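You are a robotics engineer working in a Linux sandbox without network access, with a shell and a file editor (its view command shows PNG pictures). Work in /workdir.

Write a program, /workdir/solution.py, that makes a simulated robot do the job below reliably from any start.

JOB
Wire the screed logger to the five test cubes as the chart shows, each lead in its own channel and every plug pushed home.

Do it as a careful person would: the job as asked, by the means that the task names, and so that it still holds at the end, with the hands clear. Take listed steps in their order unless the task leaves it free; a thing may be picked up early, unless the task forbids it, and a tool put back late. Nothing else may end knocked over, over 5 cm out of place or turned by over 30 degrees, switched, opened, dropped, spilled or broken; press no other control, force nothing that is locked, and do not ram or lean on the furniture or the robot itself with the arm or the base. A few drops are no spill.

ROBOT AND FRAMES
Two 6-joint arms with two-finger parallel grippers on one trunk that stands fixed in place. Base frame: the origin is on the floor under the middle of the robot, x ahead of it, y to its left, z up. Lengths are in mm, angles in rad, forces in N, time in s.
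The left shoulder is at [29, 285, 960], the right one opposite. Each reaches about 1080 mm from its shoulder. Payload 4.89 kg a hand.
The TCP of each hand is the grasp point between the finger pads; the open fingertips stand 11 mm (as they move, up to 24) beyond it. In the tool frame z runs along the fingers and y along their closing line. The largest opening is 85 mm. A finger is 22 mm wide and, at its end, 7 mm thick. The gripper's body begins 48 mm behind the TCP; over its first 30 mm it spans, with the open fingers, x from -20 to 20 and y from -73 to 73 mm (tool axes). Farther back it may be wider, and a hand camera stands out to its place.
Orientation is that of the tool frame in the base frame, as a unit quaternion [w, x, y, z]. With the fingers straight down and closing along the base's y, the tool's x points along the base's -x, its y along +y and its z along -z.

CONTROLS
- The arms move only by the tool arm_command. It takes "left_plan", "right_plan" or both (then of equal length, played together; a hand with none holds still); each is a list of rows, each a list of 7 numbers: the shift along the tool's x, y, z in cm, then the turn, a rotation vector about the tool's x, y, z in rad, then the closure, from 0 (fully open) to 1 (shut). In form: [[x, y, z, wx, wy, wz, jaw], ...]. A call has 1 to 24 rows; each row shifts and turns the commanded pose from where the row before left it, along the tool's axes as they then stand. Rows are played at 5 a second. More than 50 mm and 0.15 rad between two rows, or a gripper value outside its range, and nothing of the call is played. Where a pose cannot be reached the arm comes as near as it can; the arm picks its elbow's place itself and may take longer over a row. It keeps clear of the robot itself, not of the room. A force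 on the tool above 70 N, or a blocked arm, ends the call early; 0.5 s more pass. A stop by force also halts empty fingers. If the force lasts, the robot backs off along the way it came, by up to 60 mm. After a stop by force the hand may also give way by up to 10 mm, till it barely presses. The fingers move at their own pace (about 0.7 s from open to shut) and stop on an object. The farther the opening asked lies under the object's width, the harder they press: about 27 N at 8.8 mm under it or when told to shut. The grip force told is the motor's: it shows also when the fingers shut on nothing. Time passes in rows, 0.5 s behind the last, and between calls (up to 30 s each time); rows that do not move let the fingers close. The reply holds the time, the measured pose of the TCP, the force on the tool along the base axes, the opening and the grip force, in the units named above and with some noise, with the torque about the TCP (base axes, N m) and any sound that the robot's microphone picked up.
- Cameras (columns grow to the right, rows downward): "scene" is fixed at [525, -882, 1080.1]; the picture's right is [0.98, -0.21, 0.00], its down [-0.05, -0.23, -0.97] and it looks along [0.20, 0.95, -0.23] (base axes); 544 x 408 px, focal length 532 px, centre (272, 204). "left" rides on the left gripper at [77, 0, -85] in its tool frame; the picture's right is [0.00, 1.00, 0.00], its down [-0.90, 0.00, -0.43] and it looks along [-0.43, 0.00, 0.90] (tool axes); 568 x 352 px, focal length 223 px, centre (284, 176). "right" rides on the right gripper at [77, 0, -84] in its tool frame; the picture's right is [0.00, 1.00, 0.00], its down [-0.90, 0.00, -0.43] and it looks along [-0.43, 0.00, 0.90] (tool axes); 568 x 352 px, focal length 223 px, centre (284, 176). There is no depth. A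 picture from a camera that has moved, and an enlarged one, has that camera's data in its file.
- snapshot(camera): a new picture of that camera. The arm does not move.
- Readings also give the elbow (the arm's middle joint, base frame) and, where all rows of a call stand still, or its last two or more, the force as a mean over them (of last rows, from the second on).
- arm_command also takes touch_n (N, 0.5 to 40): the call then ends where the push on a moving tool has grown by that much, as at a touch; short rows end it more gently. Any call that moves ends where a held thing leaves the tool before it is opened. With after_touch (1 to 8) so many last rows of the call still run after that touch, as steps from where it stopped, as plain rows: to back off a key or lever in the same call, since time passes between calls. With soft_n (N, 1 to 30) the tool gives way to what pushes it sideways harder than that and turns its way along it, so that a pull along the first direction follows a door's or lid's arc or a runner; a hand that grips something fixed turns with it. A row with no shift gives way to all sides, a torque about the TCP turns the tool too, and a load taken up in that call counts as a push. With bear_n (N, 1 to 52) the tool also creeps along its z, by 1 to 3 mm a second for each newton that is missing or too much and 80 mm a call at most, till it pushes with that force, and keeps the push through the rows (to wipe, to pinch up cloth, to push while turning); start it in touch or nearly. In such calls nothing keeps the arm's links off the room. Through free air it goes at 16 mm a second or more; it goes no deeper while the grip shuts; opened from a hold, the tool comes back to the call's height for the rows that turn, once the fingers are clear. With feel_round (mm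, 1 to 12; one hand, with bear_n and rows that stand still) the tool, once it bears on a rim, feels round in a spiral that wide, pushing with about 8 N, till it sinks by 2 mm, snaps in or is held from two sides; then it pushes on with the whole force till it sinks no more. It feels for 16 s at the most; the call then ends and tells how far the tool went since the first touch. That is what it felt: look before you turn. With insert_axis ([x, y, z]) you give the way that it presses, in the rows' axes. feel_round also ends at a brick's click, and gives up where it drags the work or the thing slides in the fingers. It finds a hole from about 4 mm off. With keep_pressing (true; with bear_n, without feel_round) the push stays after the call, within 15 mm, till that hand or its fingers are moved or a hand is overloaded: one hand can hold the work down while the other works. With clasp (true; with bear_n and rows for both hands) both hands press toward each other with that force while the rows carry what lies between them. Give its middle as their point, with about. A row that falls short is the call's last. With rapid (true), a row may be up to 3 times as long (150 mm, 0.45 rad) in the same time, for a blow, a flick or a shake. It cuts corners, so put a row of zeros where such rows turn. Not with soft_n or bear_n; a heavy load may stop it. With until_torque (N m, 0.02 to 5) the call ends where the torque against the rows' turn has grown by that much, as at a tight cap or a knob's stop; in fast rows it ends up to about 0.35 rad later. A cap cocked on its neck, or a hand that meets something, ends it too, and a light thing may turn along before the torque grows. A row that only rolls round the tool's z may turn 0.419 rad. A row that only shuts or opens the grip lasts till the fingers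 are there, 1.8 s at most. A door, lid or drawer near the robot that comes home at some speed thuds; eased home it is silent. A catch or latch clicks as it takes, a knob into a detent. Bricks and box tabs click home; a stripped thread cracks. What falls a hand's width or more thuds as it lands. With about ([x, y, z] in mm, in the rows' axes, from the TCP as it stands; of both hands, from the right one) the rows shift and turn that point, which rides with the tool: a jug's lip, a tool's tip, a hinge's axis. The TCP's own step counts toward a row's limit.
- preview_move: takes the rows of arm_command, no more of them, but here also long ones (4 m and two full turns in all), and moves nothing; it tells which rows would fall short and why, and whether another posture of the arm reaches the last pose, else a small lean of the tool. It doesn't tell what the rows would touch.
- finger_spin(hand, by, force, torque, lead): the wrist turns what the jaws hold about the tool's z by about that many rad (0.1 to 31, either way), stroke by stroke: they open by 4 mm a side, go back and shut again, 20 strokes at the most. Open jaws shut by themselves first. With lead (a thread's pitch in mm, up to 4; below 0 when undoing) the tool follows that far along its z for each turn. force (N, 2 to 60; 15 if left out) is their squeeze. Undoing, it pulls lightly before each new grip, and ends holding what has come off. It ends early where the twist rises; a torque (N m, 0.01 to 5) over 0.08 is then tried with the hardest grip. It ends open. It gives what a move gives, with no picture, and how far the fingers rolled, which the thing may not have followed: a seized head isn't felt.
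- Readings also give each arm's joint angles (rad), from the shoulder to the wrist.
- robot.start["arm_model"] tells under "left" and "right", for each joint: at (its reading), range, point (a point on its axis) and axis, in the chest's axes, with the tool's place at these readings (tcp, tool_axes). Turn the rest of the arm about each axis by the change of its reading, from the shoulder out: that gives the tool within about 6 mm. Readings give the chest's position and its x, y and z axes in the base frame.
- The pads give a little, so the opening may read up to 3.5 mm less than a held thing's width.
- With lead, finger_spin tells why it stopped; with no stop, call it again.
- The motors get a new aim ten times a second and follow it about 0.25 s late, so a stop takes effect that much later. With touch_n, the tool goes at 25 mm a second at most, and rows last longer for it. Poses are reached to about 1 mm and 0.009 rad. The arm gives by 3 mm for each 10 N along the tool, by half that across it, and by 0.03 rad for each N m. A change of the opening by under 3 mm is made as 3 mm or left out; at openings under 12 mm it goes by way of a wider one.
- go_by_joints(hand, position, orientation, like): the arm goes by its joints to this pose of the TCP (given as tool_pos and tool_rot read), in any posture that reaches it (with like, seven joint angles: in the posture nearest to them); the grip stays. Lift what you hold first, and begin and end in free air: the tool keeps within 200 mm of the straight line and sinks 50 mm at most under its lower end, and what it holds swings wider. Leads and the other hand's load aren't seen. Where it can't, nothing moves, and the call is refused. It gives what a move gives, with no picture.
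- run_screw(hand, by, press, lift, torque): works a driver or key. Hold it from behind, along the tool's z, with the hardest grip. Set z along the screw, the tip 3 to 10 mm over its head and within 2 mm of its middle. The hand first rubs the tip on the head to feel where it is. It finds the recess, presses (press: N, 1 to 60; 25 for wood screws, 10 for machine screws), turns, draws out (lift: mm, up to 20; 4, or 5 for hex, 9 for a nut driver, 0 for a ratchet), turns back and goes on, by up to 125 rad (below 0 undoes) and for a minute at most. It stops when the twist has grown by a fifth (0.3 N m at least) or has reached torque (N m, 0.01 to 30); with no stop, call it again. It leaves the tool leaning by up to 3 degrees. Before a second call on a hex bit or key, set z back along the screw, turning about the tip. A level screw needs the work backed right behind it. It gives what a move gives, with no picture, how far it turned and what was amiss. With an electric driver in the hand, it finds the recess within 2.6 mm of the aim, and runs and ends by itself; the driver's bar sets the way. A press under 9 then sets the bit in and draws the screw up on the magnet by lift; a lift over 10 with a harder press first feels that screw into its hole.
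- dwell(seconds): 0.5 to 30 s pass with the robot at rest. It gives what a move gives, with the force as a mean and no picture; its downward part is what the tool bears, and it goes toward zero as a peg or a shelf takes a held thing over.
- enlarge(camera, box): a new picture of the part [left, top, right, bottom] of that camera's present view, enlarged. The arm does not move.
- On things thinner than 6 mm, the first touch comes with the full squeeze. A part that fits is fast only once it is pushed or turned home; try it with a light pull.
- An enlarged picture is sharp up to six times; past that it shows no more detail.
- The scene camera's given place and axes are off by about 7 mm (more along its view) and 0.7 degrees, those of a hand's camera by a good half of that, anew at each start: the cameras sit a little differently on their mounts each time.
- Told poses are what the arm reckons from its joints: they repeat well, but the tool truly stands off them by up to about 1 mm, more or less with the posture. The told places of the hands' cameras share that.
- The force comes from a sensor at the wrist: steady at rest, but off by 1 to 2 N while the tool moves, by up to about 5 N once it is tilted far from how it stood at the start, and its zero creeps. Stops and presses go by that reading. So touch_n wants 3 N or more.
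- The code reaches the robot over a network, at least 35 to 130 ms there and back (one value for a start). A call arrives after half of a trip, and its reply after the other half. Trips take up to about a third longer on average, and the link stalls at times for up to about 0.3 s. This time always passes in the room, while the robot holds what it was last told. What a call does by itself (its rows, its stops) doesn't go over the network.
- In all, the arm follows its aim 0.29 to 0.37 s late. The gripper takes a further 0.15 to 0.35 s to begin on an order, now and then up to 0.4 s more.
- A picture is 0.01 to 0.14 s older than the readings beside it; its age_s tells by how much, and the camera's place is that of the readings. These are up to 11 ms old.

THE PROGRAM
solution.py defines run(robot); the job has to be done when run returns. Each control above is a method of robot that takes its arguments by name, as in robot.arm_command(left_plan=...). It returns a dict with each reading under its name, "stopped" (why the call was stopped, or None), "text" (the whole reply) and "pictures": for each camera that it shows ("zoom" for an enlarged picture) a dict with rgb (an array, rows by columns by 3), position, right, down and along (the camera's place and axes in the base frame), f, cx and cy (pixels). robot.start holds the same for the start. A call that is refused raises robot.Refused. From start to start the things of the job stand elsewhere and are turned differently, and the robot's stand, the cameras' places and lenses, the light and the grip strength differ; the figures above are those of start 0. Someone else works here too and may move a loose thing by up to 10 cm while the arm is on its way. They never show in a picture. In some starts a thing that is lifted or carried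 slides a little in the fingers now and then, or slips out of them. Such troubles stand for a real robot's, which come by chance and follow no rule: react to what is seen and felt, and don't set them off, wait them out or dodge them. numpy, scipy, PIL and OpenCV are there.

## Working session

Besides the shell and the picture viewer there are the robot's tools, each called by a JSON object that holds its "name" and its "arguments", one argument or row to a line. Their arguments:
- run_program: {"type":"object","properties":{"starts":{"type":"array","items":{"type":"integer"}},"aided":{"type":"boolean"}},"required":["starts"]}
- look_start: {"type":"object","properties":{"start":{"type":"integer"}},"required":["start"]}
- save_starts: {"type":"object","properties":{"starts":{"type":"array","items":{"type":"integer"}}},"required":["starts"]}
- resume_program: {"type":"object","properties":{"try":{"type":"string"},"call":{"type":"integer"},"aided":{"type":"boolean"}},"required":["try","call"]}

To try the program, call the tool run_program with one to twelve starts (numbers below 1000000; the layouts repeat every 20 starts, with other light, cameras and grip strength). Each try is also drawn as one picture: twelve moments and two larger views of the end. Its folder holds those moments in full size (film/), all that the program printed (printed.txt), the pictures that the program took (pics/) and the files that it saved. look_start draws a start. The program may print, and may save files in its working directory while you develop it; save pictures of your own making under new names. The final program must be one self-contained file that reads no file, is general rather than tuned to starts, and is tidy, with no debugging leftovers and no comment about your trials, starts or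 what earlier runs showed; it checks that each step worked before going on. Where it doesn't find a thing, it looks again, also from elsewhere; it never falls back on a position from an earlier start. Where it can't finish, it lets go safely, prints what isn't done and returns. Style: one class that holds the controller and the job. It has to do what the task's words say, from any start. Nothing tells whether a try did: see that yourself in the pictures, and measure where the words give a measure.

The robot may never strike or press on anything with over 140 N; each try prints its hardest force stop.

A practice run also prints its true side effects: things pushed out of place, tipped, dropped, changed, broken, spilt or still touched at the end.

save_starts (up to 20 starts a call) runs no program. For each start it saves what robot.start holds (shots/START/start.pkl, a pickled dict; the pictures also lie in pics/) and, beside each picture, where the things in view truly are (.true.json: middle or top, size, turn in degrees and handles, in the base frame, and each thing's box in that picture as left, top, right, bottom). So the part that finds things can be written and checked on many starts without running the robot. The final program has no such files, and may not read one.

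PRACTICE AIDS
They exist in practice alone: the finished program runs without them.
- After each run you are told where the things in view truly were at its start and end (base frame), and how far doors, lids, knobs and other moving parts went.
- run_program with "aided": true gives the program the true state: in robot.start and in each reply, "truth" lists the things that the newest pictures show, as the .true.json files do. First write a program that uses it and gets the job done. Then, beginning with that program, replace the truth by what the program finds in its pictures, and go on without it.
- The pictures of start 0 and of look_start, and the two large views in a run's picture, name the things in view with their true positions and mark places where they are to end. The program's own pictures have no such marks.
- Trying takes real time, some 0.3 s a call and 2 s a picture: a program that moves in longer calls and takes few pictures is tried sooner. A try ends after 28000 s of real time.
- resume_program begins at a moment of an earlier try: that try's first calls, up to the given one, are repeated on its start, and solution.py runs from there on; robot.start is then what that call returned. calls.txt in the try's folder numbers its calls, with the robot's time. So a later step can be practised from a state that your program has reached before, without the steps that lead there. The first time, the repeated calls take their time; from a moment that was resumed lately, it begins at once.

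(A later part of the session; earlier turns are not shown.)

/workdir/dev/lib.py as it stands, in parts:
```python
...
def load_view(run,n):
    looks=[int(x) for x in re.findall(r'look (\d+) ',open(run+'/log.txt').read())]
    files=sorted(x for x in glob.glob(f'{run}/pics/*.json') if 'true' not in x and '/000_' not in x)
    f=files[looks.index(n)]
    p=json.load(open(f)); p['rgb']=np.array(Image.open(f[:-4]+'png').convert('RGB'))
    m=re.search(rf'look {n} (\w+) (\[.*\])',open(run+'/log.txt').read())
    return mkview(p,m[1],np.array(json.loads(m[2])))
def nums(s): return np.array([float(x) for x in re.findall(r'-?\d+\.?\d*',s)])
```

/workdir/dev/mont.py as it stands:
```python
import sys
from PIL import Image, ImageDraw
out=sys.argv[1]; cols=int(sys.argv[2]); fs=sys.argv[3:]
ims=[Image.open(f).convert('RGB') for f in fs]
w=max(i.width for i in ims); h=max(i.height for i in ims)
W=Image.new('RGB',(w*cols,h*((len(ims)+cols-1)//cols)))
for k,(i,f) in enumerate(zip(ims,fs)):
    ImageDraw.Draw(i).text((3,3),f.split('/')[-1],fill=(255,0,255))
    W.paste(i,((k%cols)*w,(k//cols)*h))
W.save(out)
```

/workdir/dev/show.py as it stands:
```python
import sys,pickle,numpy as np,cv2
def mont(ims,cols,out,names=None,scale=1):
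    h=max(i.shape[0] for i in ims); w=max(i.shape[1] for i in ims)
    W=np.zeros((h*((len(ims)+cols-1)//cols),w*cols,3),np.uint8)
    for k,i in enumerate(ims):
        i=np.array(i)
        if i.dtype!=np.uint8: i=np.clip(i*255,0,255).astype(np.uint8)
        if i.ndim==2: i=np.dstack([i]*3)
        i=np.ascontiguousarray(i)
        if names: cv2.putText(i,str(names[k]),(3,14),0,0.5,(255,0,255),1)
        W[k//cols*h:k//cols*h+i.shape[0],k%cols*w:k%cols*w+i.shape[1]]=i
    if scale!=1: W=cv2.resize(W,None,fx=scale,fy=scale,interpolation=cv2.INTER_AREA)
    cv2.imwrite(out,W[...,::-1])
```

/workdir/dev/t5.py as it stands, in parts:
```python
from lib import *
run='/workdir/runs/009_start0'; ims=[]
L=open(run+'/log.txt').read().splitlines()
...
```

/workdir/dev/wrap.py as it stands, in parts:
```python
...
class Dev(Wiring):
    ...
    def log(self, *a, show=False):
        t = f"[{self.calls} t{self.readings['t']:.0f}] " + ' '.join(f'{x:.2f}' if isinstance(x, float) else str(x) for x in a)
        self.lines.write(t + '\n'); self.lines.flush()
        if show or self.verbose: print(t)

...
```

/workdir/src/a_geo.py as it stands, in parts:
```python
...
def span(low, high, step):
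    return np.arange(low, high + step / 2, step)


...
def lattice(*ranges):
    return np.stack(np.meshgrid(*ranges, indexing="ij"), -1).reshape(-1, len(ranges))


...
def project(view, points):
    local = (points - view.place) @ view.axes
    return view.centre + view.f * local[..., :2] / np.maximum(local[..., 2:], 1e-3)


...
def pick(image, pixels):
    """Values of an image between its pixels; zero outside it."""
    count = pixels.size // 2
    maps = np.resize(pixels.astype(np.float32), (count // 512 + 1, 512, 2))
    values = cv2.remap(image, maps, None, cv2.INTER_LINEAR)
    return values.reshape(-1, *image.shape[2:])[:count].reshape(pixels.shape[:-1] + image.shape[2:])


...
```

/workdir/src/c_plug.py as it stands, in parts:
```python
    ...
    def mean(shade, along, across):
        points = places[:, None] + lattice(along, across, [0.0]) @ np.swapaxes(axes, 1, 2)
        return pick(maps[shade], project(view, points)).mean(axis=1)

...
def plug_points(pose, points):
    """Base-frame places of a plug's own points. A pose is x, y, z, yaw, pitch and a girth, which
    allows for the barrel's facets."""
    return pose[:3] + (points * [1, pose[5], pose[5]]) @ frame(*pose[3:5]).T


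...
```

View /workdir/tmp/m.png

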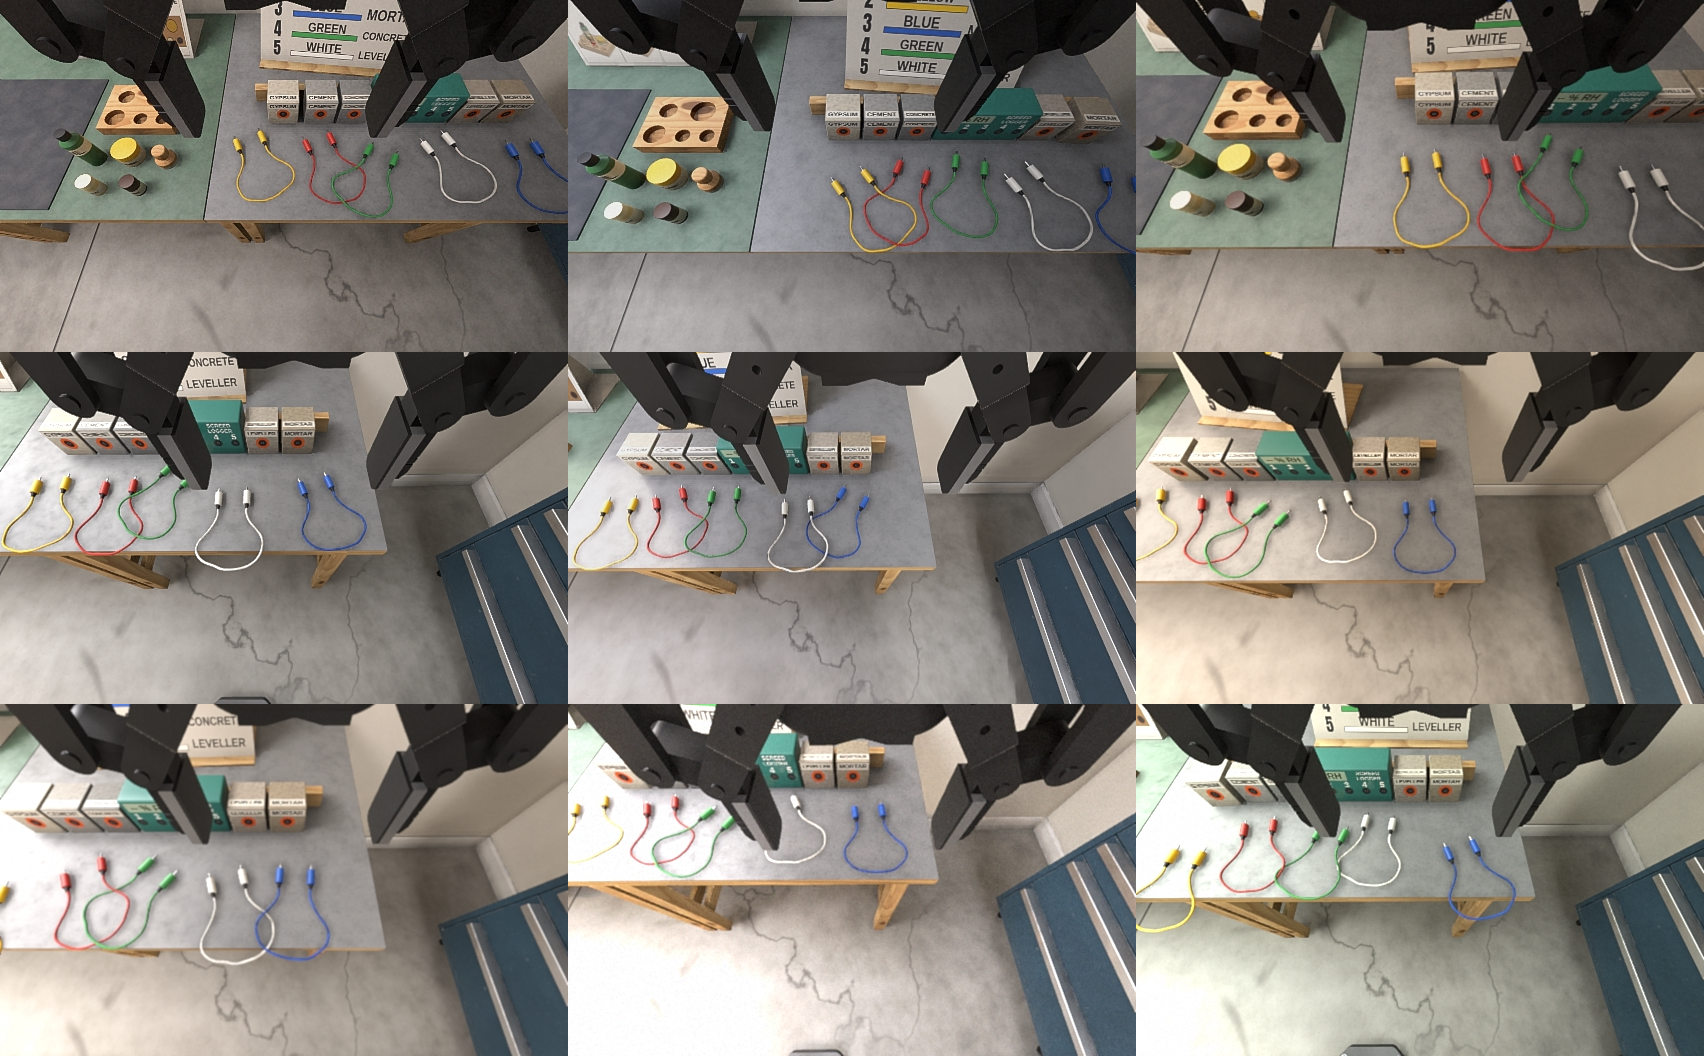

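```bash
cd /workdir/dev && cat > t7.py <<'E'
from lib import *
import os
# dataset of close-ups with truth
D=[]
for run in sorted(glob.glob('/workdir/runs/010_*')+['/workdir/runs/009_start0']):
    L=open(run+'/log.txt').read().splitlines(); seen=set()
    for i,l in enumerate(L):
        if '] hand ' in l: col=l.split()[5]; coarse=nums(l.split(col)[1])[:4]
        if '] plug [' in l and 'true [' in l:
            looks=[int(x.split()[1]) for x in L[:i] if x.startswith('   look')][-2:]
            true=nums(l.split('true')[1]); key=(col,round(true[0]/4),round(true[1]/4))
            if key in seen or np.linalg.norm(true[:2]-coarse[:2])>15: continue
            seen.add(key); D.append((run,col,looks,coarse,true,float(l.split('met')[1].split()[0])))
pickle.dump(D,open('/workdir/tmp/near.pkl','wb')); print(len(D))
ims=[]
for run,col,looks,coarse,true,met in D:
    if col=='yellow' and run[-1] in '38':
        for n in looks:
            v=load_view(run,n); ims.append(v.rgb.astype(np.uint8)[::-1,::-1])
        v=load_view(run,looks[0]); pose=np.r_[true[:3],np.radians(true[3]),0,1]
        print(run[-1],pick(v.rgb,project(v,plug_points(pose,lattice([0.],span(-10,10,2),[0.])))).astype(int).tolist())
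mont(ims[:6],3,'/workdir/tmp/m.png')
E
python t7.py
```

```text
101
3 [[93, 85, 83], [68, 60, 53], [194, 144, 30], [239, 200, 65], [238, 223, 113], [239, 232, 172], [237, 230, 206], [239, 232, 186], [239, 232, 162], [189, 176, 167], [191, 180, 173]]
3 [[101, 93, 88], [80, 71, 64], [184, 137, 45], [249, 193, 40], [255, 238, 98], [255, 255, 159], [255, 255, 227], [254, 254, 204], [254, 255, 177], [194, 179, 169], [201, 188, 182]]
8 [[84, 81, 78], [71, 66, 62], [207, 162, 39], [238, 210, 72], [241, 246, 144], [238, 247, 191], [241, 250, 225], [241, 250, 210], [240, 249, 199], [191, 181, 174], [197, 191, 186]]
8 [[84, 81, 79], [71, 66, 63], [177, 138, 52], [221, 180, 43], [231, 227, 114], [231, 239, 165], [231, 240, 209], [230, 238, 200], [230, 239, 185], [172, 161, 149], [181, 173, 168]]
```

View /workdir/tmp/m.png

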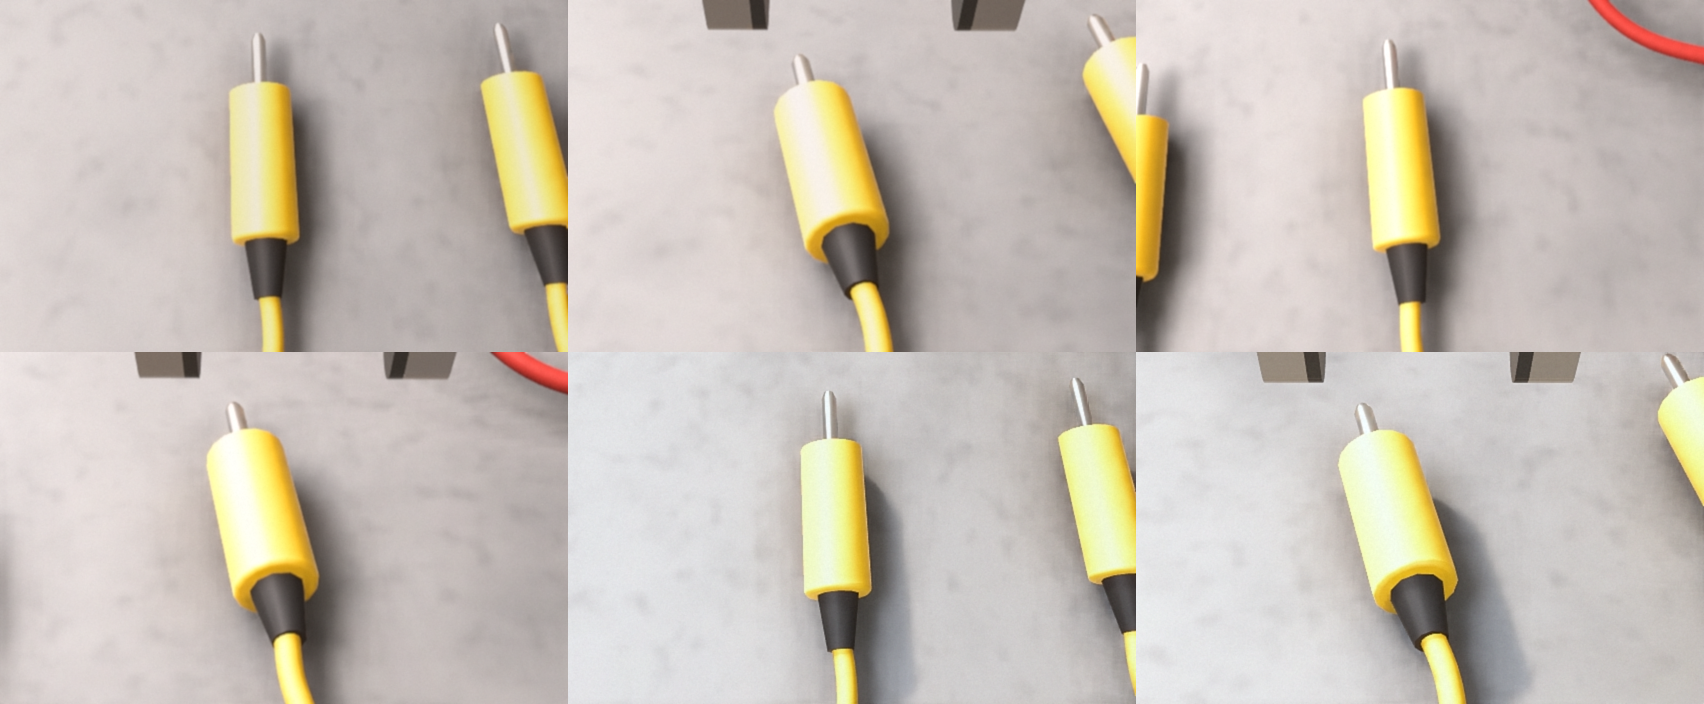

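```bash
cd /workdir && python - <<'E'
import glob,re
for run in sorted(glob.glob('runs/010_*')):
    L=open(run+'/log.txt').read().splitlines(); out=[]
    for i,l in enumerate(L):
        if 'grip miss' in l: g=l.split()[-1]
        if '] inserted' in l:
            j=max(k for k in range(i) if 'hole by' in L[k])
            x0=None; s=[]
            for m in L[j:i]:
                if "'touch_n': 26" in m or "'touch_n': 10" in m:
                    x=float(re.search(r'pos \[([\d.]+)',m)[1]); F=re.search(r'F \[(.*?)\]',m)[1].split(',')
                    x0=x0 or x; s.append(f"{x-x0:.1f}:{-float(F[0]):.0f}{'*' if 'snap' in m else ''}")
            out.append(l.split()[3][0]+' '+' '.join(s))
    print(run[-6:],g,' | '.join(out))
E
awk '/^\[349/,/^\[398/' runs/010_start5/log.txt | grep -v socket | cut -c1-200; python dev/mont.py tmp/m.png 3 runs/010_start5/d03[5-9]*{near,held,rim,sock}.jpg
```

```text
start1 38.90 w 0.0:5 7.4:16 11.8:26* | w 0.0:4 9.4:7* | b 0.0:4 9.4:5* | b 0.0:6 7.4:17 8.9:34 | g 0.0:5 5.7:21 9.3:37 | g 0.0:4 10.1:7* | r 0.0:5 10.5:6* | r 0.0:5 9.9:8* | y 0.0:4 10.4:7*
start2 26.10 w 0.0:4 7.6:16 13.2:21* | w 0.0:4 10.8:7* | r 0.0:4 10.3:7* | r 0.0:4 9.4:7* | g 0.0:3 9.9:7* | b 0.0:2 8.7:6* | g 0.0:3 10.6:7* | y 0.0:4 10.1:7* | b 0.0:4 10.3:8* | y 0.0:4 9.5:8*
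start3 0.00 w 0.0:4 9.7:7* | w 0.0:5 9.1:12 11.5:21* | b 0.0:4 10.1:8* | b 0.0:5 10.6:8* | r 0.0:5 10.2:7* | r 0.0:5 10.6:7* | g 0.0:6 8.9:8*
start4 29.60 w 0.0:5 10.7:7* | w 0.0:5 10.0:7* | g 0.0:5 9.2:7* | g 0.0:5 10.0:10* | r 0.0:5 9.5:8* | r 0.0:5 9.0:7* | b 0.0:4 10.0:9* | y 0.0:5 9.4:7* | y 0.0:5 9.7:10* | b 0.0:5 9.9:9*
start5 33.10 w 0.0:5 9.3:7* | w 0.0:4 9.6:7* | g 0.0:5 7.6:15 11.9:21* | g 0.0:5 9.7:7* | b 0.0:4 7.2:19 12.9:22* | y 0.0:4 10.4:6* | r 0.0:4 7.3:15 12.1:23* | r 0.0:4 5.2:22 12.4:26
start6 31.80 w 0.0:5 10.0:8* | w 0.0:5 9.8:9* | r 0.0:6 7.1:15 11.1:26* | r 0.0:6 9.0:8* | g 0.0:5 10.2:8* | g 0.0:5 10.5:8* | b 0.0:6 8.9:8* | b 0.0:6 8.9:10 11.0:24* | y 0.0:6 10.2:8* | y 0.0:4 6.3:18 11.6:28*
start8 26.30 w 0.0:3 6.4:17 12.7:18* | w 0.0:4 10.4:7* | b 0.0:4 10.2:7* | b 0.0:4 7.0:17 13.1:22* | g 0.0:3 9.1:6* | g 0.0:4 6.0:17 12.9:22* | r 0.0:4 9.6:7* | r 0.0:4 10.4:8*
start9 0.10 w 0.0:4 10.3:7* | w 0.0:4 10.1:7* | b 0.0:4 9.1:7* | g 0.0:5 10.6:7* | g 0.0:4 9.4:8* | r 0.0:5 9.8:9* | y 0.0:4 9.2:8* | y 0.0:7 9.9:7* | r 0.0:8 3.8:28 8.9:45
[349 t583] hand left 0.24 red [746.6 177.6 746.9] -36.00 -> [838.9 135.5 774.8]
   350 t586.5 left n=11 {} pos [786.8, 150.3, 877.9] F [0.2, 1.1, -0.3] op 85.2  
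   351 t587.5 left n=2 {} pos [786.8, 150.2, 878.1] F [0.4, 1.1, 0.3] op 85.2  
   look 352 left [1.8542, -1.231, 0.6157, 0.0161, -0.0063, 0.0026]
   353 t589.3 left n=5 {} pos [726.3, 196.7, 836.4] F [-0.3, 0.6, 0.8] op 20.4  
   look 354 left [1.8542, -1.231, 0.6157, 0.0161, -0.0063, 0.0026]
[354 t589] plug [745.4 181.4 748.5] [-35.8   1.5] 1.00 met 0.69 clutter 0.34 true [745.4 180.2 747.  -36.   90. ]
   355 t592.4 left n=7 {'touch_n': 5} pos [736.2, 189.1, 785.7] F [0.4, 0.5, -0.1] op 20.4  
   356 t593.5 left n=2 {} pos [736.6, 188.3, 783.8] F [0.7, 0.3, -0.3] op 20.8  
   357 t597.1 left n=15 {'touch_n': 3.5} pos [741.1, 185.8, 768.1] F [1.5, 0.8, 1.7] op 20.8 stopped in row 15 (left hand): the force on the tool changed 
   358 t598.1 left n=2 {} pos [741.2, 185.9, 768.6] F [1.0, 0.7, 1.6] op 20.8  
   359 t599.8 left n=2 {} pos [741.2, 185.7, 769.1] F [2.7, 1.0, 1.1] op 14.0  
[359 t600] grip miss(tool) [-2.1  1.1 -0.7] op 14.00 force 33.10
   360 t607.0 left n=19 {'touch_n': 7} pos [792.1, 135.4, 789.1] F [0.4, 0.4, 0.5] op 14.0  
   look 361 left [1.8542, -1.231, 0.6157, 0.0161, -0.0063, 0.0026]
[361 t607] held [-5.8 -0.3 20.5] d [-5.6 -0.3 -0.9] ang [-0.6  1.2] 1.00 met 0.91 1 true-est [ 4.4 -1.  -3.5 -1.  92. ]
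   362 t608.1 left n=2 {'touch_n': 4} pos [794.5, 135.7, 787.8] F [0.6, 0.6, 0.0] op 14.0  
   363 t609.2 left n=18 {'touch_n': 3} pos [794.7, 135.7, 788.0] F [-0.1, 0.1, 0.3] op 14.0 stopped in row 3 (left hand): the force on the tool changed  
   look 364 left [1.8542, -1.231, 0.6157, 0.0161, -0.0063, 0.0026]
[364 t609] held [-6.  -0.  20.3] d [-0.1  0.3 -0.3] ang [-0.2  0.2] 1.00 met 0.91 1 true-est [ 4.  -0.8 -3.5  0.  91. ]
[364 t609] hole by [-0.   0.4  7.7] vs survey [-5.   0.5  2.5] score 0.94
   365 t610.6 left n=3 {} pos [791.9, 135.6, 787.6] F [1.0, 0.6, 0.2] op 14.0  
   366 t611.8 left n=3 {} pos [793.0, 136.3, 795.5] F [0.6, 1.6, 0.5] op 14.0  
   367 t614.7 left n=11 {'touch_n': 10} pos [798.9, 136.3, 795.4] F [-4.2, 2.6, 0.9] op 14.0  
   368 t617.1 left n=9 {'touch_n': 26} pos [804.1, 136.5, 794.1] F [-21.5, 2.4, 1.5] op 14.0  
   369 t619.4 left n=8 {'touch_n': 26} pos [811.3, 136.1, 794.7] F [-25.5, 3.8, 0.9] op 14.0  
   370 t621.2 left n=2 {} pos [811.4, 136.2, 794.3] F [0.8, 0.1, -0.3] op 22.8  
   371 t622.7 left n=4 {} pos [809.3, 135.6, 840.5] F [-0.2, 0.4, 0.1] op 22.8  
[371 t623] inserted red NO SNAP
get_clear
   372 t626.0 left n=13 {} pos [559.6, 420.6, 1019.0] F [0.4, 0.7, 0.6] op 22.8  
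   373 t628.2 left n=8 {} pos [779.4, 292.6, 979.1] F [0.5, -0.4, -0.1] op 22.8  
   374 t630.3 left n=2 {} pos [779.3, 292.5, 979.5] F [-0.2, -0.5, -0.7] op 85.2  
   look 375 left [1.8542, -1.231, 0.6157, 0.0161, -0.0063, 0.0026]
   376 t632.6 left n=8 {} pos [560.2, 420.1, 1018.5] F [0.5, 0.5, -1.0] op 85.2  
   377 t635.4 right n=11 {} pos [780.4, -106.7, 981.9] F [-0.6, 0.2, -0.2] op 85.2  
   378 t636.5 right n=2 {} pos [780.6, -106.9, 982.7] F [-0.7, 0.0, 0.0] op 85.2  
   look 379 right [-2.1437, -3.0886, -2.5164, -0.0011, -0.0057, 0.0029]
   380 t639.4 right n=11 {} pos [558.9, -418.9, 1020.8] F [0.0, 0.4, -0.4] op 85.2  
[380 t639] state hhhhhpeehh y0.87/0.19/51 b0.88/0.01/-33
[381 t639] hand left 0.24 red [782.9 135.5 774.8] 0.00 -> [838.9 135.5 774.8]
   382 t643.1 left n=12 {} pos [762.9, 136.7, 840.3] F [0.8, 0.3, -0.1] op 21.2  
   383 t646.0 left n=11 {'touch_n': 4} pos [776.5, 135.4, 794.0] F [0.1, 0.9, 0.4] op 21.2  
   384 t647.5 left n=2 {} pos [776.4, 135.5, 794.1] F [0.1, 1.0, 0.0] op 8.8  
   385 t651.3 left n=16 {'touch_n': 28} pos [788.1, 135.8, 792.9] F [-2.4, 1.1, 1.8] op 8.8 stopped in row 16 (left hand): the force on the tool changed 
   386 t652.5 left n=3 {} pos [785.9, 135.7, 792.5] F [0.2, 0.9, -0.3] op 8.8  
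   387 t654.0 left n=2 {} pos [785.9, 135.7, 792.5] F [0.7, 0.5, -0.5] op 22.8  
   388 t655.6 left n=5 {} pos [776.1, 135.5, 836.5] F [-0.2, 0.7, -0.2] op 22.8  
get_clear
   389 t658.7 left n=12 {} pos [559.5, 420.3, 1019.1] F [0.9, 0.0, 0.4] op 22.8  
   390 t660.9 left n=8 {} pos [779.6, 292.2, 980.1] F [0.2, -0.4, -0.6] op 22.8  
   391 t663.0 left n=2 {} pos [779.5, 292.3, 980.4] F [0.0, -0.3, -0.4] op 85.2  
   look 392 left [1.8542, -1.231, 0.6157, 0.0161, -0.0063, 0.0026]
   393 t665.3 left n=8 {} pos [560.8, 420.8, 1020.3] F [0.5, 0.1, -0.4] op 85.2  
   394 t668.3 right n=11 {} pos [779.1, -105.6, 981.8] F [-0.5, -0.2, 0.4] op 85.2  
   395 t669.3 right n=2 {} pos [779.1, -105.6, 982.0] F [-0.4, -0.3, 0.2] op 85.2  
   look 396 right [-2.1437, -3.0886, -2.5164, -0.0011, -0.0057, 0.0029]
   397 t672.2 right n=11 {} pos [560.3, -420.7, 1020.3] F [0.1, 0.6, -0.7] op 85.2  
[397 t672] state hhhhhpeehh y0.89/0.19/51 b0.86/0.00/-30
[398 t672] hand left 0.24 red [782.9 135.5 774.8] 0.00 -> [838.9 135.5 774.8]Traceback (most recent call last):
  File "/workdir/dev/mont.py", line 4, in <module>
    ims=[Image.open(f).convert('RGB') for f in fs]
         ~~~~~~~~~~^^^
    fp = builtins.open(filename, "rb")
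FileNotFoundError: [Errno 2] No such file or directory: 'runs/010_start5/d03[5-9]*sock.jpg'
```

View /workdir/tmp/m.png

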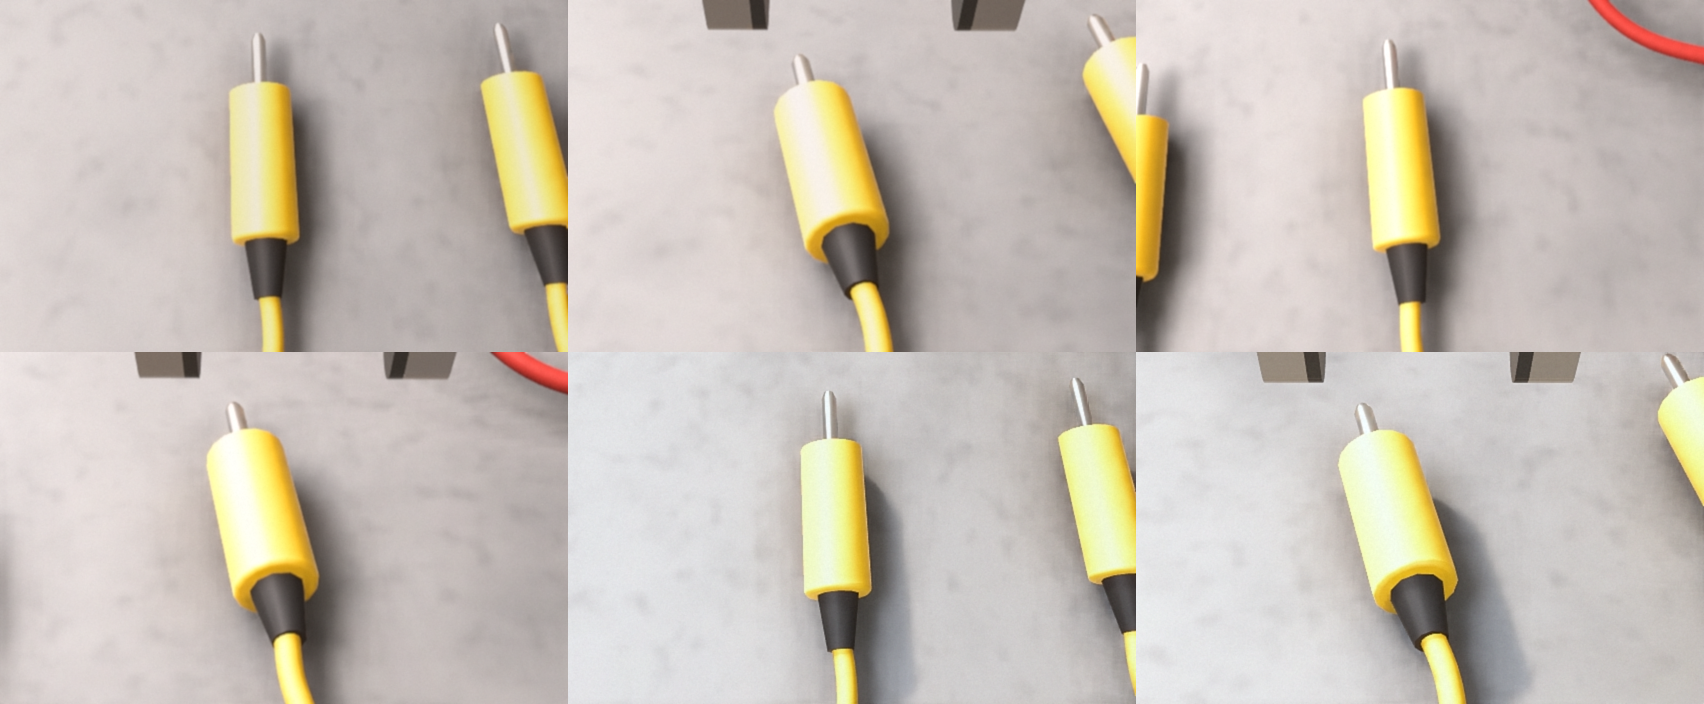

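```bash
cd /workdir && sed -n '368,373p;383,389p' runs/010_start5/calls.txt | cut -c1-150; cp solution.py tmp/sol010.py; python dev/mont.py tmp/m.png 3 runs/010_start5/d03[5-9]*{near,held,rim}.jpg; grep -h 'vs survey' runs/010_*/log.txt | python -c "
import sys,re,numpy as np
a=np.array([[float(x) for x in re.findall(r'-?\d+\.\d*',l.split('survey')[1])[:3]] for l in sys.stdin]); print(np.percentile(a,[0,3,10,50,90,97,100],axis=0).T)"; grep -h '\] held' runs/010_*/log.txt | python -c "
import sys,re,numpy as np
a=np.array([[float(x) for x in re.findall(r'-?\d+\.\d*',l.split('held')[1])[:6]] for l in sys.stdin]); print(np.percentile(a,[0,3,10,50,90,97,100],axis=0).T)"
```

```text
368 617.1 s arm_command
369 619.4 s arm_command
370 621.2 s arm_command
371 622.7 s arm_command
372 626.0 s arm_command
373 628.2 s arm_command
383 646.0 s arm_command
384 647.5 s arm_command
385 651.3 s arm_command
386 652.5 s arm_command
387 654.0 s arm_command
388 655.6 s arm_command
389 658.7 s arm_command
[[-5.3   -4.772 -3.6   -2.4   -1.32  -0.748 -0.7  ]
 [-1.4   -0.9   -0.48   0.     0.3    0.684  1.1  ]
 [ 0.3    0.416  0.5    1.5    2.1    2.468  2.7  ]]
[[-6.    -1.784 -1.    -0.1    0.6    1.     1.4  ]
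 [-1.2   -1.1   -0.9   -0.3    0.67   0.8    1.   ]
 [16.4   17.1   17.5   18.8   19.9   20.571 23.8  ]
 [-5.6   -0.071  0.3    0.8    1.8    2.1    2.5  ]
 [-1.1   -0.9   -0.7   -0.1    0.5    0.7    1.   ]
 [-2.5   -2.271 -2.    -1.    -0.5   -0.3    0.8  ]]
```

View /workdir/tmp/m.png

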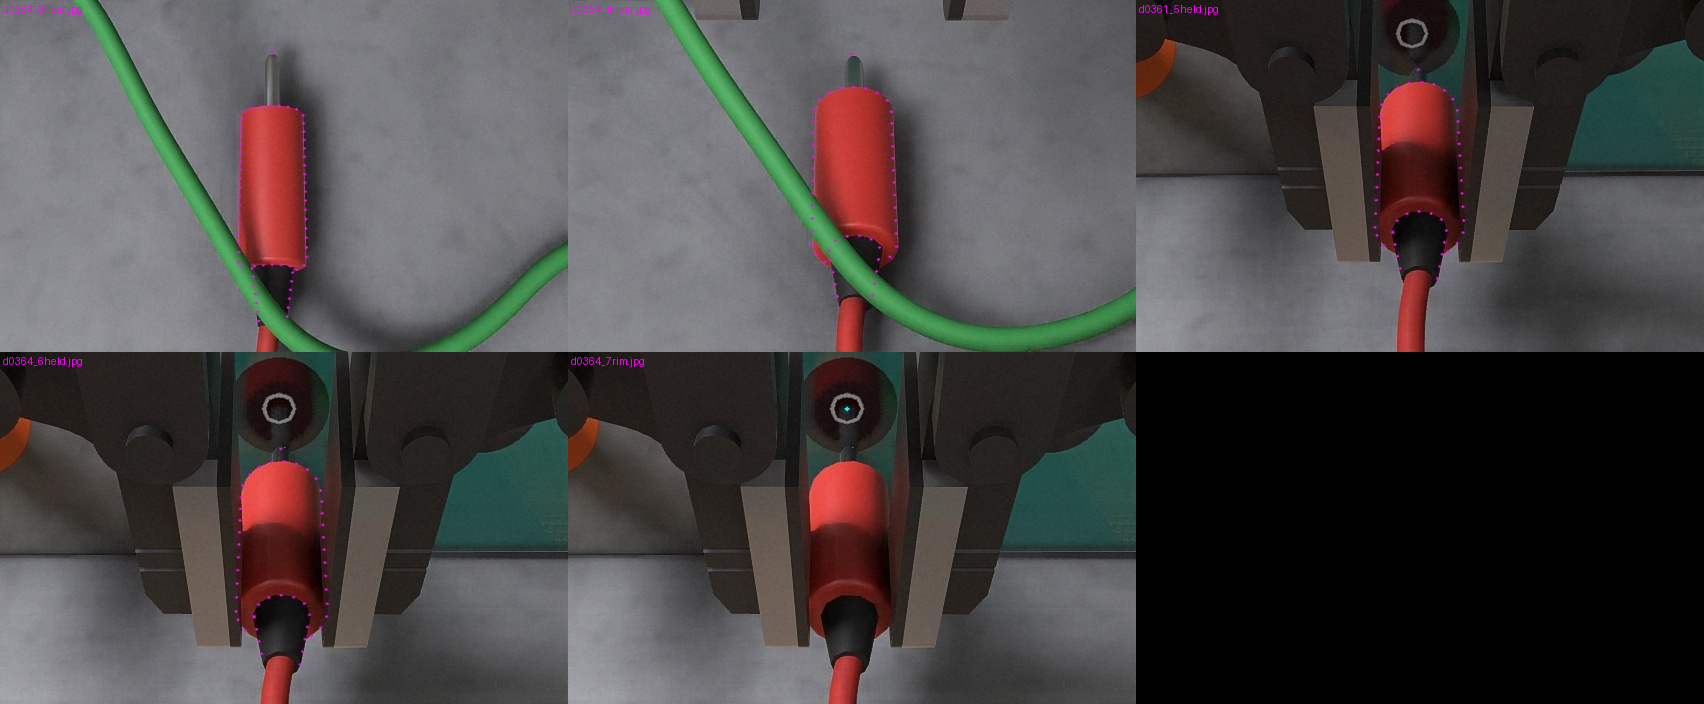

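```bash
cd /workdir && cat > solution.py <<'E'
import numpy as np
from scipy.spatial.transform import Rotation
def run(robot):
    r=robot.start; w,x,y,z=r['left_tool_rot']; A=Rotation.from_quat([x,y,z,w]).as_matrix()
    op=r['left_opening']; c=1-9/85 if op<11 else 1.0
    def go(d,n=1,**k):
        r=robot.arm_command(left_plan=[[*(np.array(d)@A/10/n),0,0,0,c]]*n+[[0]*6+[c]],**k)
        print(d,r['left_tool_pos'],r['left_ft_force'],r['left_torque'],r['stopped'],[l for l in r['text'].splitlines() if l.startswith('heard')])
        return r
    def tr():
        r=robot.snapshot(camera='left'); print([(t['centre'],t['yaw'],t.get('tilt')) for t in r['truth'] if t['name']=='red plug'])
    tr()
    if op<11:
        go([12,0,0],6)
        for i in range(9):
            r=go([1.5,0,0],1)
            if 'snap' in r['text'] or r['left_ft_force'][0]<-50: break
        tr(); go([-15,0,0],5)
    else:
        for i in range(8): go([-3,0,0],2)
        tr()
E
```

```text
(no output)
```

{"name": "resume_program", "arguments": {
  "try": "010_start5",
  "call": 384,
  "aided": true
}}

```text
start 5: the program ran to its end; ended at 661 s after 13 calls; force stops 0; side effects: ml red lead b is still touched; picture: runs/013_start5/film.png
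truly, at the start (base frame, mm): red lead middle [666.0, 247.0, 744.0]; red plug middle [768.0, 236.0, 747.0], turned -114.0 degrees; red plug middle [744.0, 181.0, 747.0], turned -113.0 degrees; yellow lead middle [653.0, 277.0, 743.0]; yellow plug middle [722.0, 362.0, 747.0], turned -55.0 degrees; yellow plug middle [747.0, 302.0, 747.0], turned -56.0 degrees; blue lead middle [644.0, -198.0, 743.0]; blue plug middle [750.0, -195.0, 747.0], turned -102.0 degrees; blue plug middle [729.0, -250.0, 747.0], turned -108.0 degrees; green lead middle [679.0, 111.0, 743.0]; green plug middle [781.0, 112.0, 747.0], turned -106.0 degrees; green plug middle [765.0, 55.0, 747.0], turned -106.0 degrees; white lead middle [655.0, -64.0, 743.0]; white plug middle [729.0, 5.0, 747.0], turned -63.0 degrees; white plug middle [758.0, -48.0, 747.0], turned -63.0 degrees; mortar cube middle [865.0, -166.0, 775.0], turned -93.0 degrees
truly, at the end (base frame, mm): red lead middle [735.0, 247.0, 755.0]; red plug middle [826.0, 352.0, 775.0], turned -90.0 degrees; red plug middle [820.0, 135.0, 774.0], turned -89.0 degrees; yellow lead middle [727.0, 316.0, 752.0]; yellow plug middle [825.0, 274.0, 775.0], turned -91.0 degrees; yellow plug middle [760.0, 367.0, 747.0], turned -45.0 degrees; blue lead middle [704.0, -171.0, 750.0]; blue plug middle [755.0, -189.0, 747.0], turned -123.0 degrees; blue plug middle [826.0, -166.0, 774.0], turned -89.0 degrees; green lead middle [731.0, 106.0, 757.0]; green plug middle [826.0, 195.0, 775.0], turned -89.0 degrees; green plug middle [826.0, 22.0, 775.0], turned -90.0 degrees; white lead middle [728.0, -46.0, 756.0]; white plug middle [825.0, -16.0, 775.0], turned -90.0 degrees; white plug middle [825.0, -76.0, 775.0], turned -90.0 degrees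; concrete cube middle [874.0, 196.0, 775.0], turned -90.0 degrees
[([826.0, 352.0, 775.0], -90.0, 90), ([821.0, 136.0, 775.0], -90.0, 91)]
[12, 0, 0] [787.3, 136.0, 793.8] [-2.5, 0.9, 0.4] [-0.1, 0.1, -0.01] None []
[1.5, 0, 0] [787.5, 135.9, 793.7] [-5.9, 2.2, 0.8] [-0.13, 0.15, 0.0] None []
[1.5, 0, 0] [787.7, 135.9, 793.5] [-8.7, 1.4, 1.5] [-0.06, 0.19, 0.03] None []
[1.5, 0, 0] [788.1, 135.8, 793.1] [-15.1, 3.0, 2.3] [-0.06, 0.38, 0.06] None []
[1.5, 0, 0] [788.2, 135.8, 793.2] [-19.1, 2.0, 1.6] [0.04, 0.4, 0.08] None []
[1.5, 0, 0] [788.4, 135.8, 793.0] [-21.8, 2.0, 1.3] [-0.02, 0.46, 0.08] None []
[1.5, 0, 0] [788.6, 135.6, 792.8] [-29.0, 4.0, 2.5] [-0.04, 0.52, 0.11] None []
[1.5, 0, 0] [789.0, 135.5, 792.9] [-31.4, 3.3, 3.6] [0.0, 0.61, 0.13] None []
[1.5, 0, 0] [789.1, 135.5, 792.8] [-34.1, 2.8, 3.9] [0.0, 0.66, 0.13] None []
[1.5, 0, 0] [789.3, 135.4, 792.8] [-40.9, 4.0, 5.0] [0.05, 0.75, 0.18] None []
[([826.0, 352.0, 775.0], -90.0, 90), ([820.0, 135.0, 773.0], -90.0, 95)]
[-15, 0, 0] [786.8, 135.6, 793.6] [0.7, 1.3, 0.3] [-0.1, 0.14, 0.0] None []
```

{"name": "resume_program", "arguments": {
  "try": "010_start5",
  "call": 369,
  "aided": true
}}

```text
start 5: the program ran to its end; ended at 629 s after 10 calls; force stops 0; side effects: ml red lead b is still touched; picture: runs/014_start5/film.png
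truly, at the start (base frame, mm): red lead middle [666.0, 247.0, 744.0]; red plug middle [768.0, 236.0, 747.0], turned -114.0 degrees; red plug middle [744.0, 181.0, 747.0], turned -113.0 degrees; yellow lead middle [653.0, 277.0, 743.0]; yellow plug middle [722.0, 362.0, 747.0], turned -55.0 degrees; yellow plug middle [747.0, 302.0, 747.0], turned -56.0 degrees; blue lead middle [644.0, -198.0, 743.0]; blue plug middle [750.0, -195.0, 747.0], turned -102.0 degrees; blue plug middle [729.0, -250.0, 747.0], turned -108.0 degrees; green lead middle [679.0, 111.0, 743.0]; green plug middle [781.0, 112.0, 747.0], turned -106.0 degrees; green plug middle [765.0, 55.0, 747.0], turned -106.0 degrees; white lead middle [655.0, -64.0, 743.0]; white plug middle [729.0, 5.0, 747.0], turned -63.0 degrees; white plug middle [758.0, -48.0, 747.0], turned -63.0 degrees; mortar cube middle [865.0, -166.0, 775.0], turned -93.0 degrees
truly, at the end (base frame, mm): red lead middle [729.0, 248.0, 755.0]; red plug middle [826.0, 352.0, 775.0], turned -90.0 degrees; red plug middle [806.0, 135.0, 775.0], turned -91.0 degrees; yellow lead middle [727.0, 316.0, 752.0]; yellow plug middle [825.0, 274.0, 775.0], turned -91.0 degrees; yellow plug middle [761.0, 367.0, 747.0], turned -45.0 degrees; blue lead middle [704.0, -171.0, 750.0]; blue plug middle [755.0, -189.0, 747.0], turned -123.0 degrees; blue plug middle [826.0, -166.0, 774.0], turned -89.0 degrees; green lead middle [730.0, 107.0, 758.0]; green plug middle [826.0, 195.0, 775.0], turned -89.0 degrees; green plug middle [826.0, 22.0, 775.0], turned -90.0 degrees; white lead middle [728.0, -46.0, 756.0]; white plug middle [825.0, -16.0, 775.0], turned -90.0 degrees; white plug middle [825.0, -76.0, 775.0], turned -90.0 degrees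; concrete cube middle [874.0, 196.0, 775.0], turned -90.0 degrees
[([826.0, 352.0, 775.0], -90.0, 90), ([822.0, 135.0, 774.0], -91.0, 93)]
[-3, 0, 0] [811.0, 136.1, 794.7] [-15.6, 2.7, -0.6] [0.02, 0.55, 0.08] None []
[-3, 0, 0] [810.9, 136.1, 794.7] [-6.4, 1.7, -2.6] [0.01, 0.44, 0.07] None []
[-3, 0, 0] [810.7, 136.2, 795.0] [2.4, 1.4, -4.1] [0.02, 0.16, 0.02] None []
[-3, 0, 0] [807.8, 136.1, 794.9] [2.7, 2.9, -2.8] [0.01, 0.17, 0.05] None []
[-3, 0, 0] [804.4, 135.9, 794.7] [-0.4, 3.0, -2.3] [-0.02, 0.35, 0.05] None []
[-3, 0, 0] [801.1, 135.2, 796.0] [0.6, -0.4, -0.1] [0.11, 0.14, 0.01] None []
[-3, 0, 0] [798.3, 135.4, 795.8] [1.1, 0.9, 0.3] [-0.09, 0.19, -0.05] None []
[-3, 0, 0] [795.1, 135.7, 795.5] [1.3, 0.7, 0.5] [-0.08, 0.2, -0.03] None []
[([826.0, 352.0, 775.0], -90.0, 90), ([806.0, 135.0, 775.0], -91.0, 93)]
```

```bash
cd /workdir && python - <<'E'
import glob,re,numpy as np
R=[]
for run in sorted(glob.glob('runs/010_*')):
    L=open(run+'/log.txt').read().splitlines()
    for i,l in enumerate(L):
        if '] inserted' in l:
            j=max(k for k in range(i) if 'hole by' in L[k]); h=L[j-1]
            if 'None' in h: continue
            t=[float(x) for x in re.findall(r'-?\d+\.?\d*',h.split('true-est')[1])]
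            a=[float(x) for x in re.findall(r'-?\d+\.?\d*',h.split('ang')[1])][:2]
            P=[m for m in L[j:i] if "'touch_n': 26" in m]; E=[m for m in L[j:i] if "'touch_n': 10" in m][-1]
            F=[float(x) for x in re.search(r'F \[(.*?)\]',E)[1].split(',')]
            F1=[float(x) for x in re.search(r'F \[(.*?)\]',P[0])[1].split(',')]
            R.append((len(P)+('NO' in l),t[3],t[4]-90,*a,*F,*F1))
R=np.array(R); np.set_printoptions(precision=1,suppress=True,linewidth=200)
print('n yaw tilt estyaw estpitch Fentry F1'); print(R[R[:,0]>1]); A=R[R[:,0]==1]; print(len(A),A.mean(0),A.std(0),sep='\n')
E
```

```text
n yaw tilt estyaw estpitch Fentry F1
[[   2.     0.     1.     0.2   -0.4   -5.    -0.8    3.1  -16.5   -2.7    5.7]
 [   3.     0.     0.    -0.    -0.7   -5.6   -2.8    2.8  -17.1   -3.8    4.5]
 [   3.     0.     1.     0.1    0.    -4.8   -0.9    2.8  -20.7   -2.6    6.7]
 [   2.     0.     0.    -0.1   -0.6   -4.5   -0.8    2.9  -16.4   -3.     4. ]
 [   2.     0.     0.    -0.3   -0.5   -5.2   -0.5    2.5  -11.6   -1.9    3. ]
 [   2.     0.     0.    -0.1   -0.3   -4.6   -0.6    0.9  -14.7    0.2    3.3]
 [   2.     0.     0.    -0.1   -0.2   -4.2    0.     1.4  -18.8   -1.9    3.3]
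 [   2.     0.     1.    -0.3   -0.1   -3.7    0.6    0.6  -14.7    0.9    2.3]
 [   3.     0.     1.    -0.2    0.2   -4.2    2.6    0.9  -21.5    2.4    1.5]
 [   2.     0.     0.    -0.2   -0.    -6.1    0.3    2.   -15.4   -0.6    3.1]
 [   2.     0.    -1.    -0.1   -0.8   -5.5   -0.2    2.4  -10.4   -1.2    0.8]
 [   2.     0.     0.    -0.3   -0.5   -4.5    0.3    0.5  -18.5   -0.2    1. ]
 [   2.     0.     0.     0.1   -0.7   -3.4    0.7    1.3  -16.6   -1.6    4.6]
 [   2.     0.     0.     0.2   -0.2   -4.    -1.4    1.6  -16.6   -1.5    4. ]
 [   2.     0.     0.     0.1   -0.4   -4.4   -1.5    2.3  -16.9   -2.7    4.2]
 [   3.  -174.     5.    -0.1    0.1   -8.    -3.6   -2.   -27.7   -4.6   -1.9]]
55
[ 1.   0.   0.2 -0.  -0.3 -4.5  0.2  1.7 -7.4  0.1  2.5]
[0.  0.  0.4 0.2 0.2 0.9 0.9 0.9 0.9 0.9 1.1]
```

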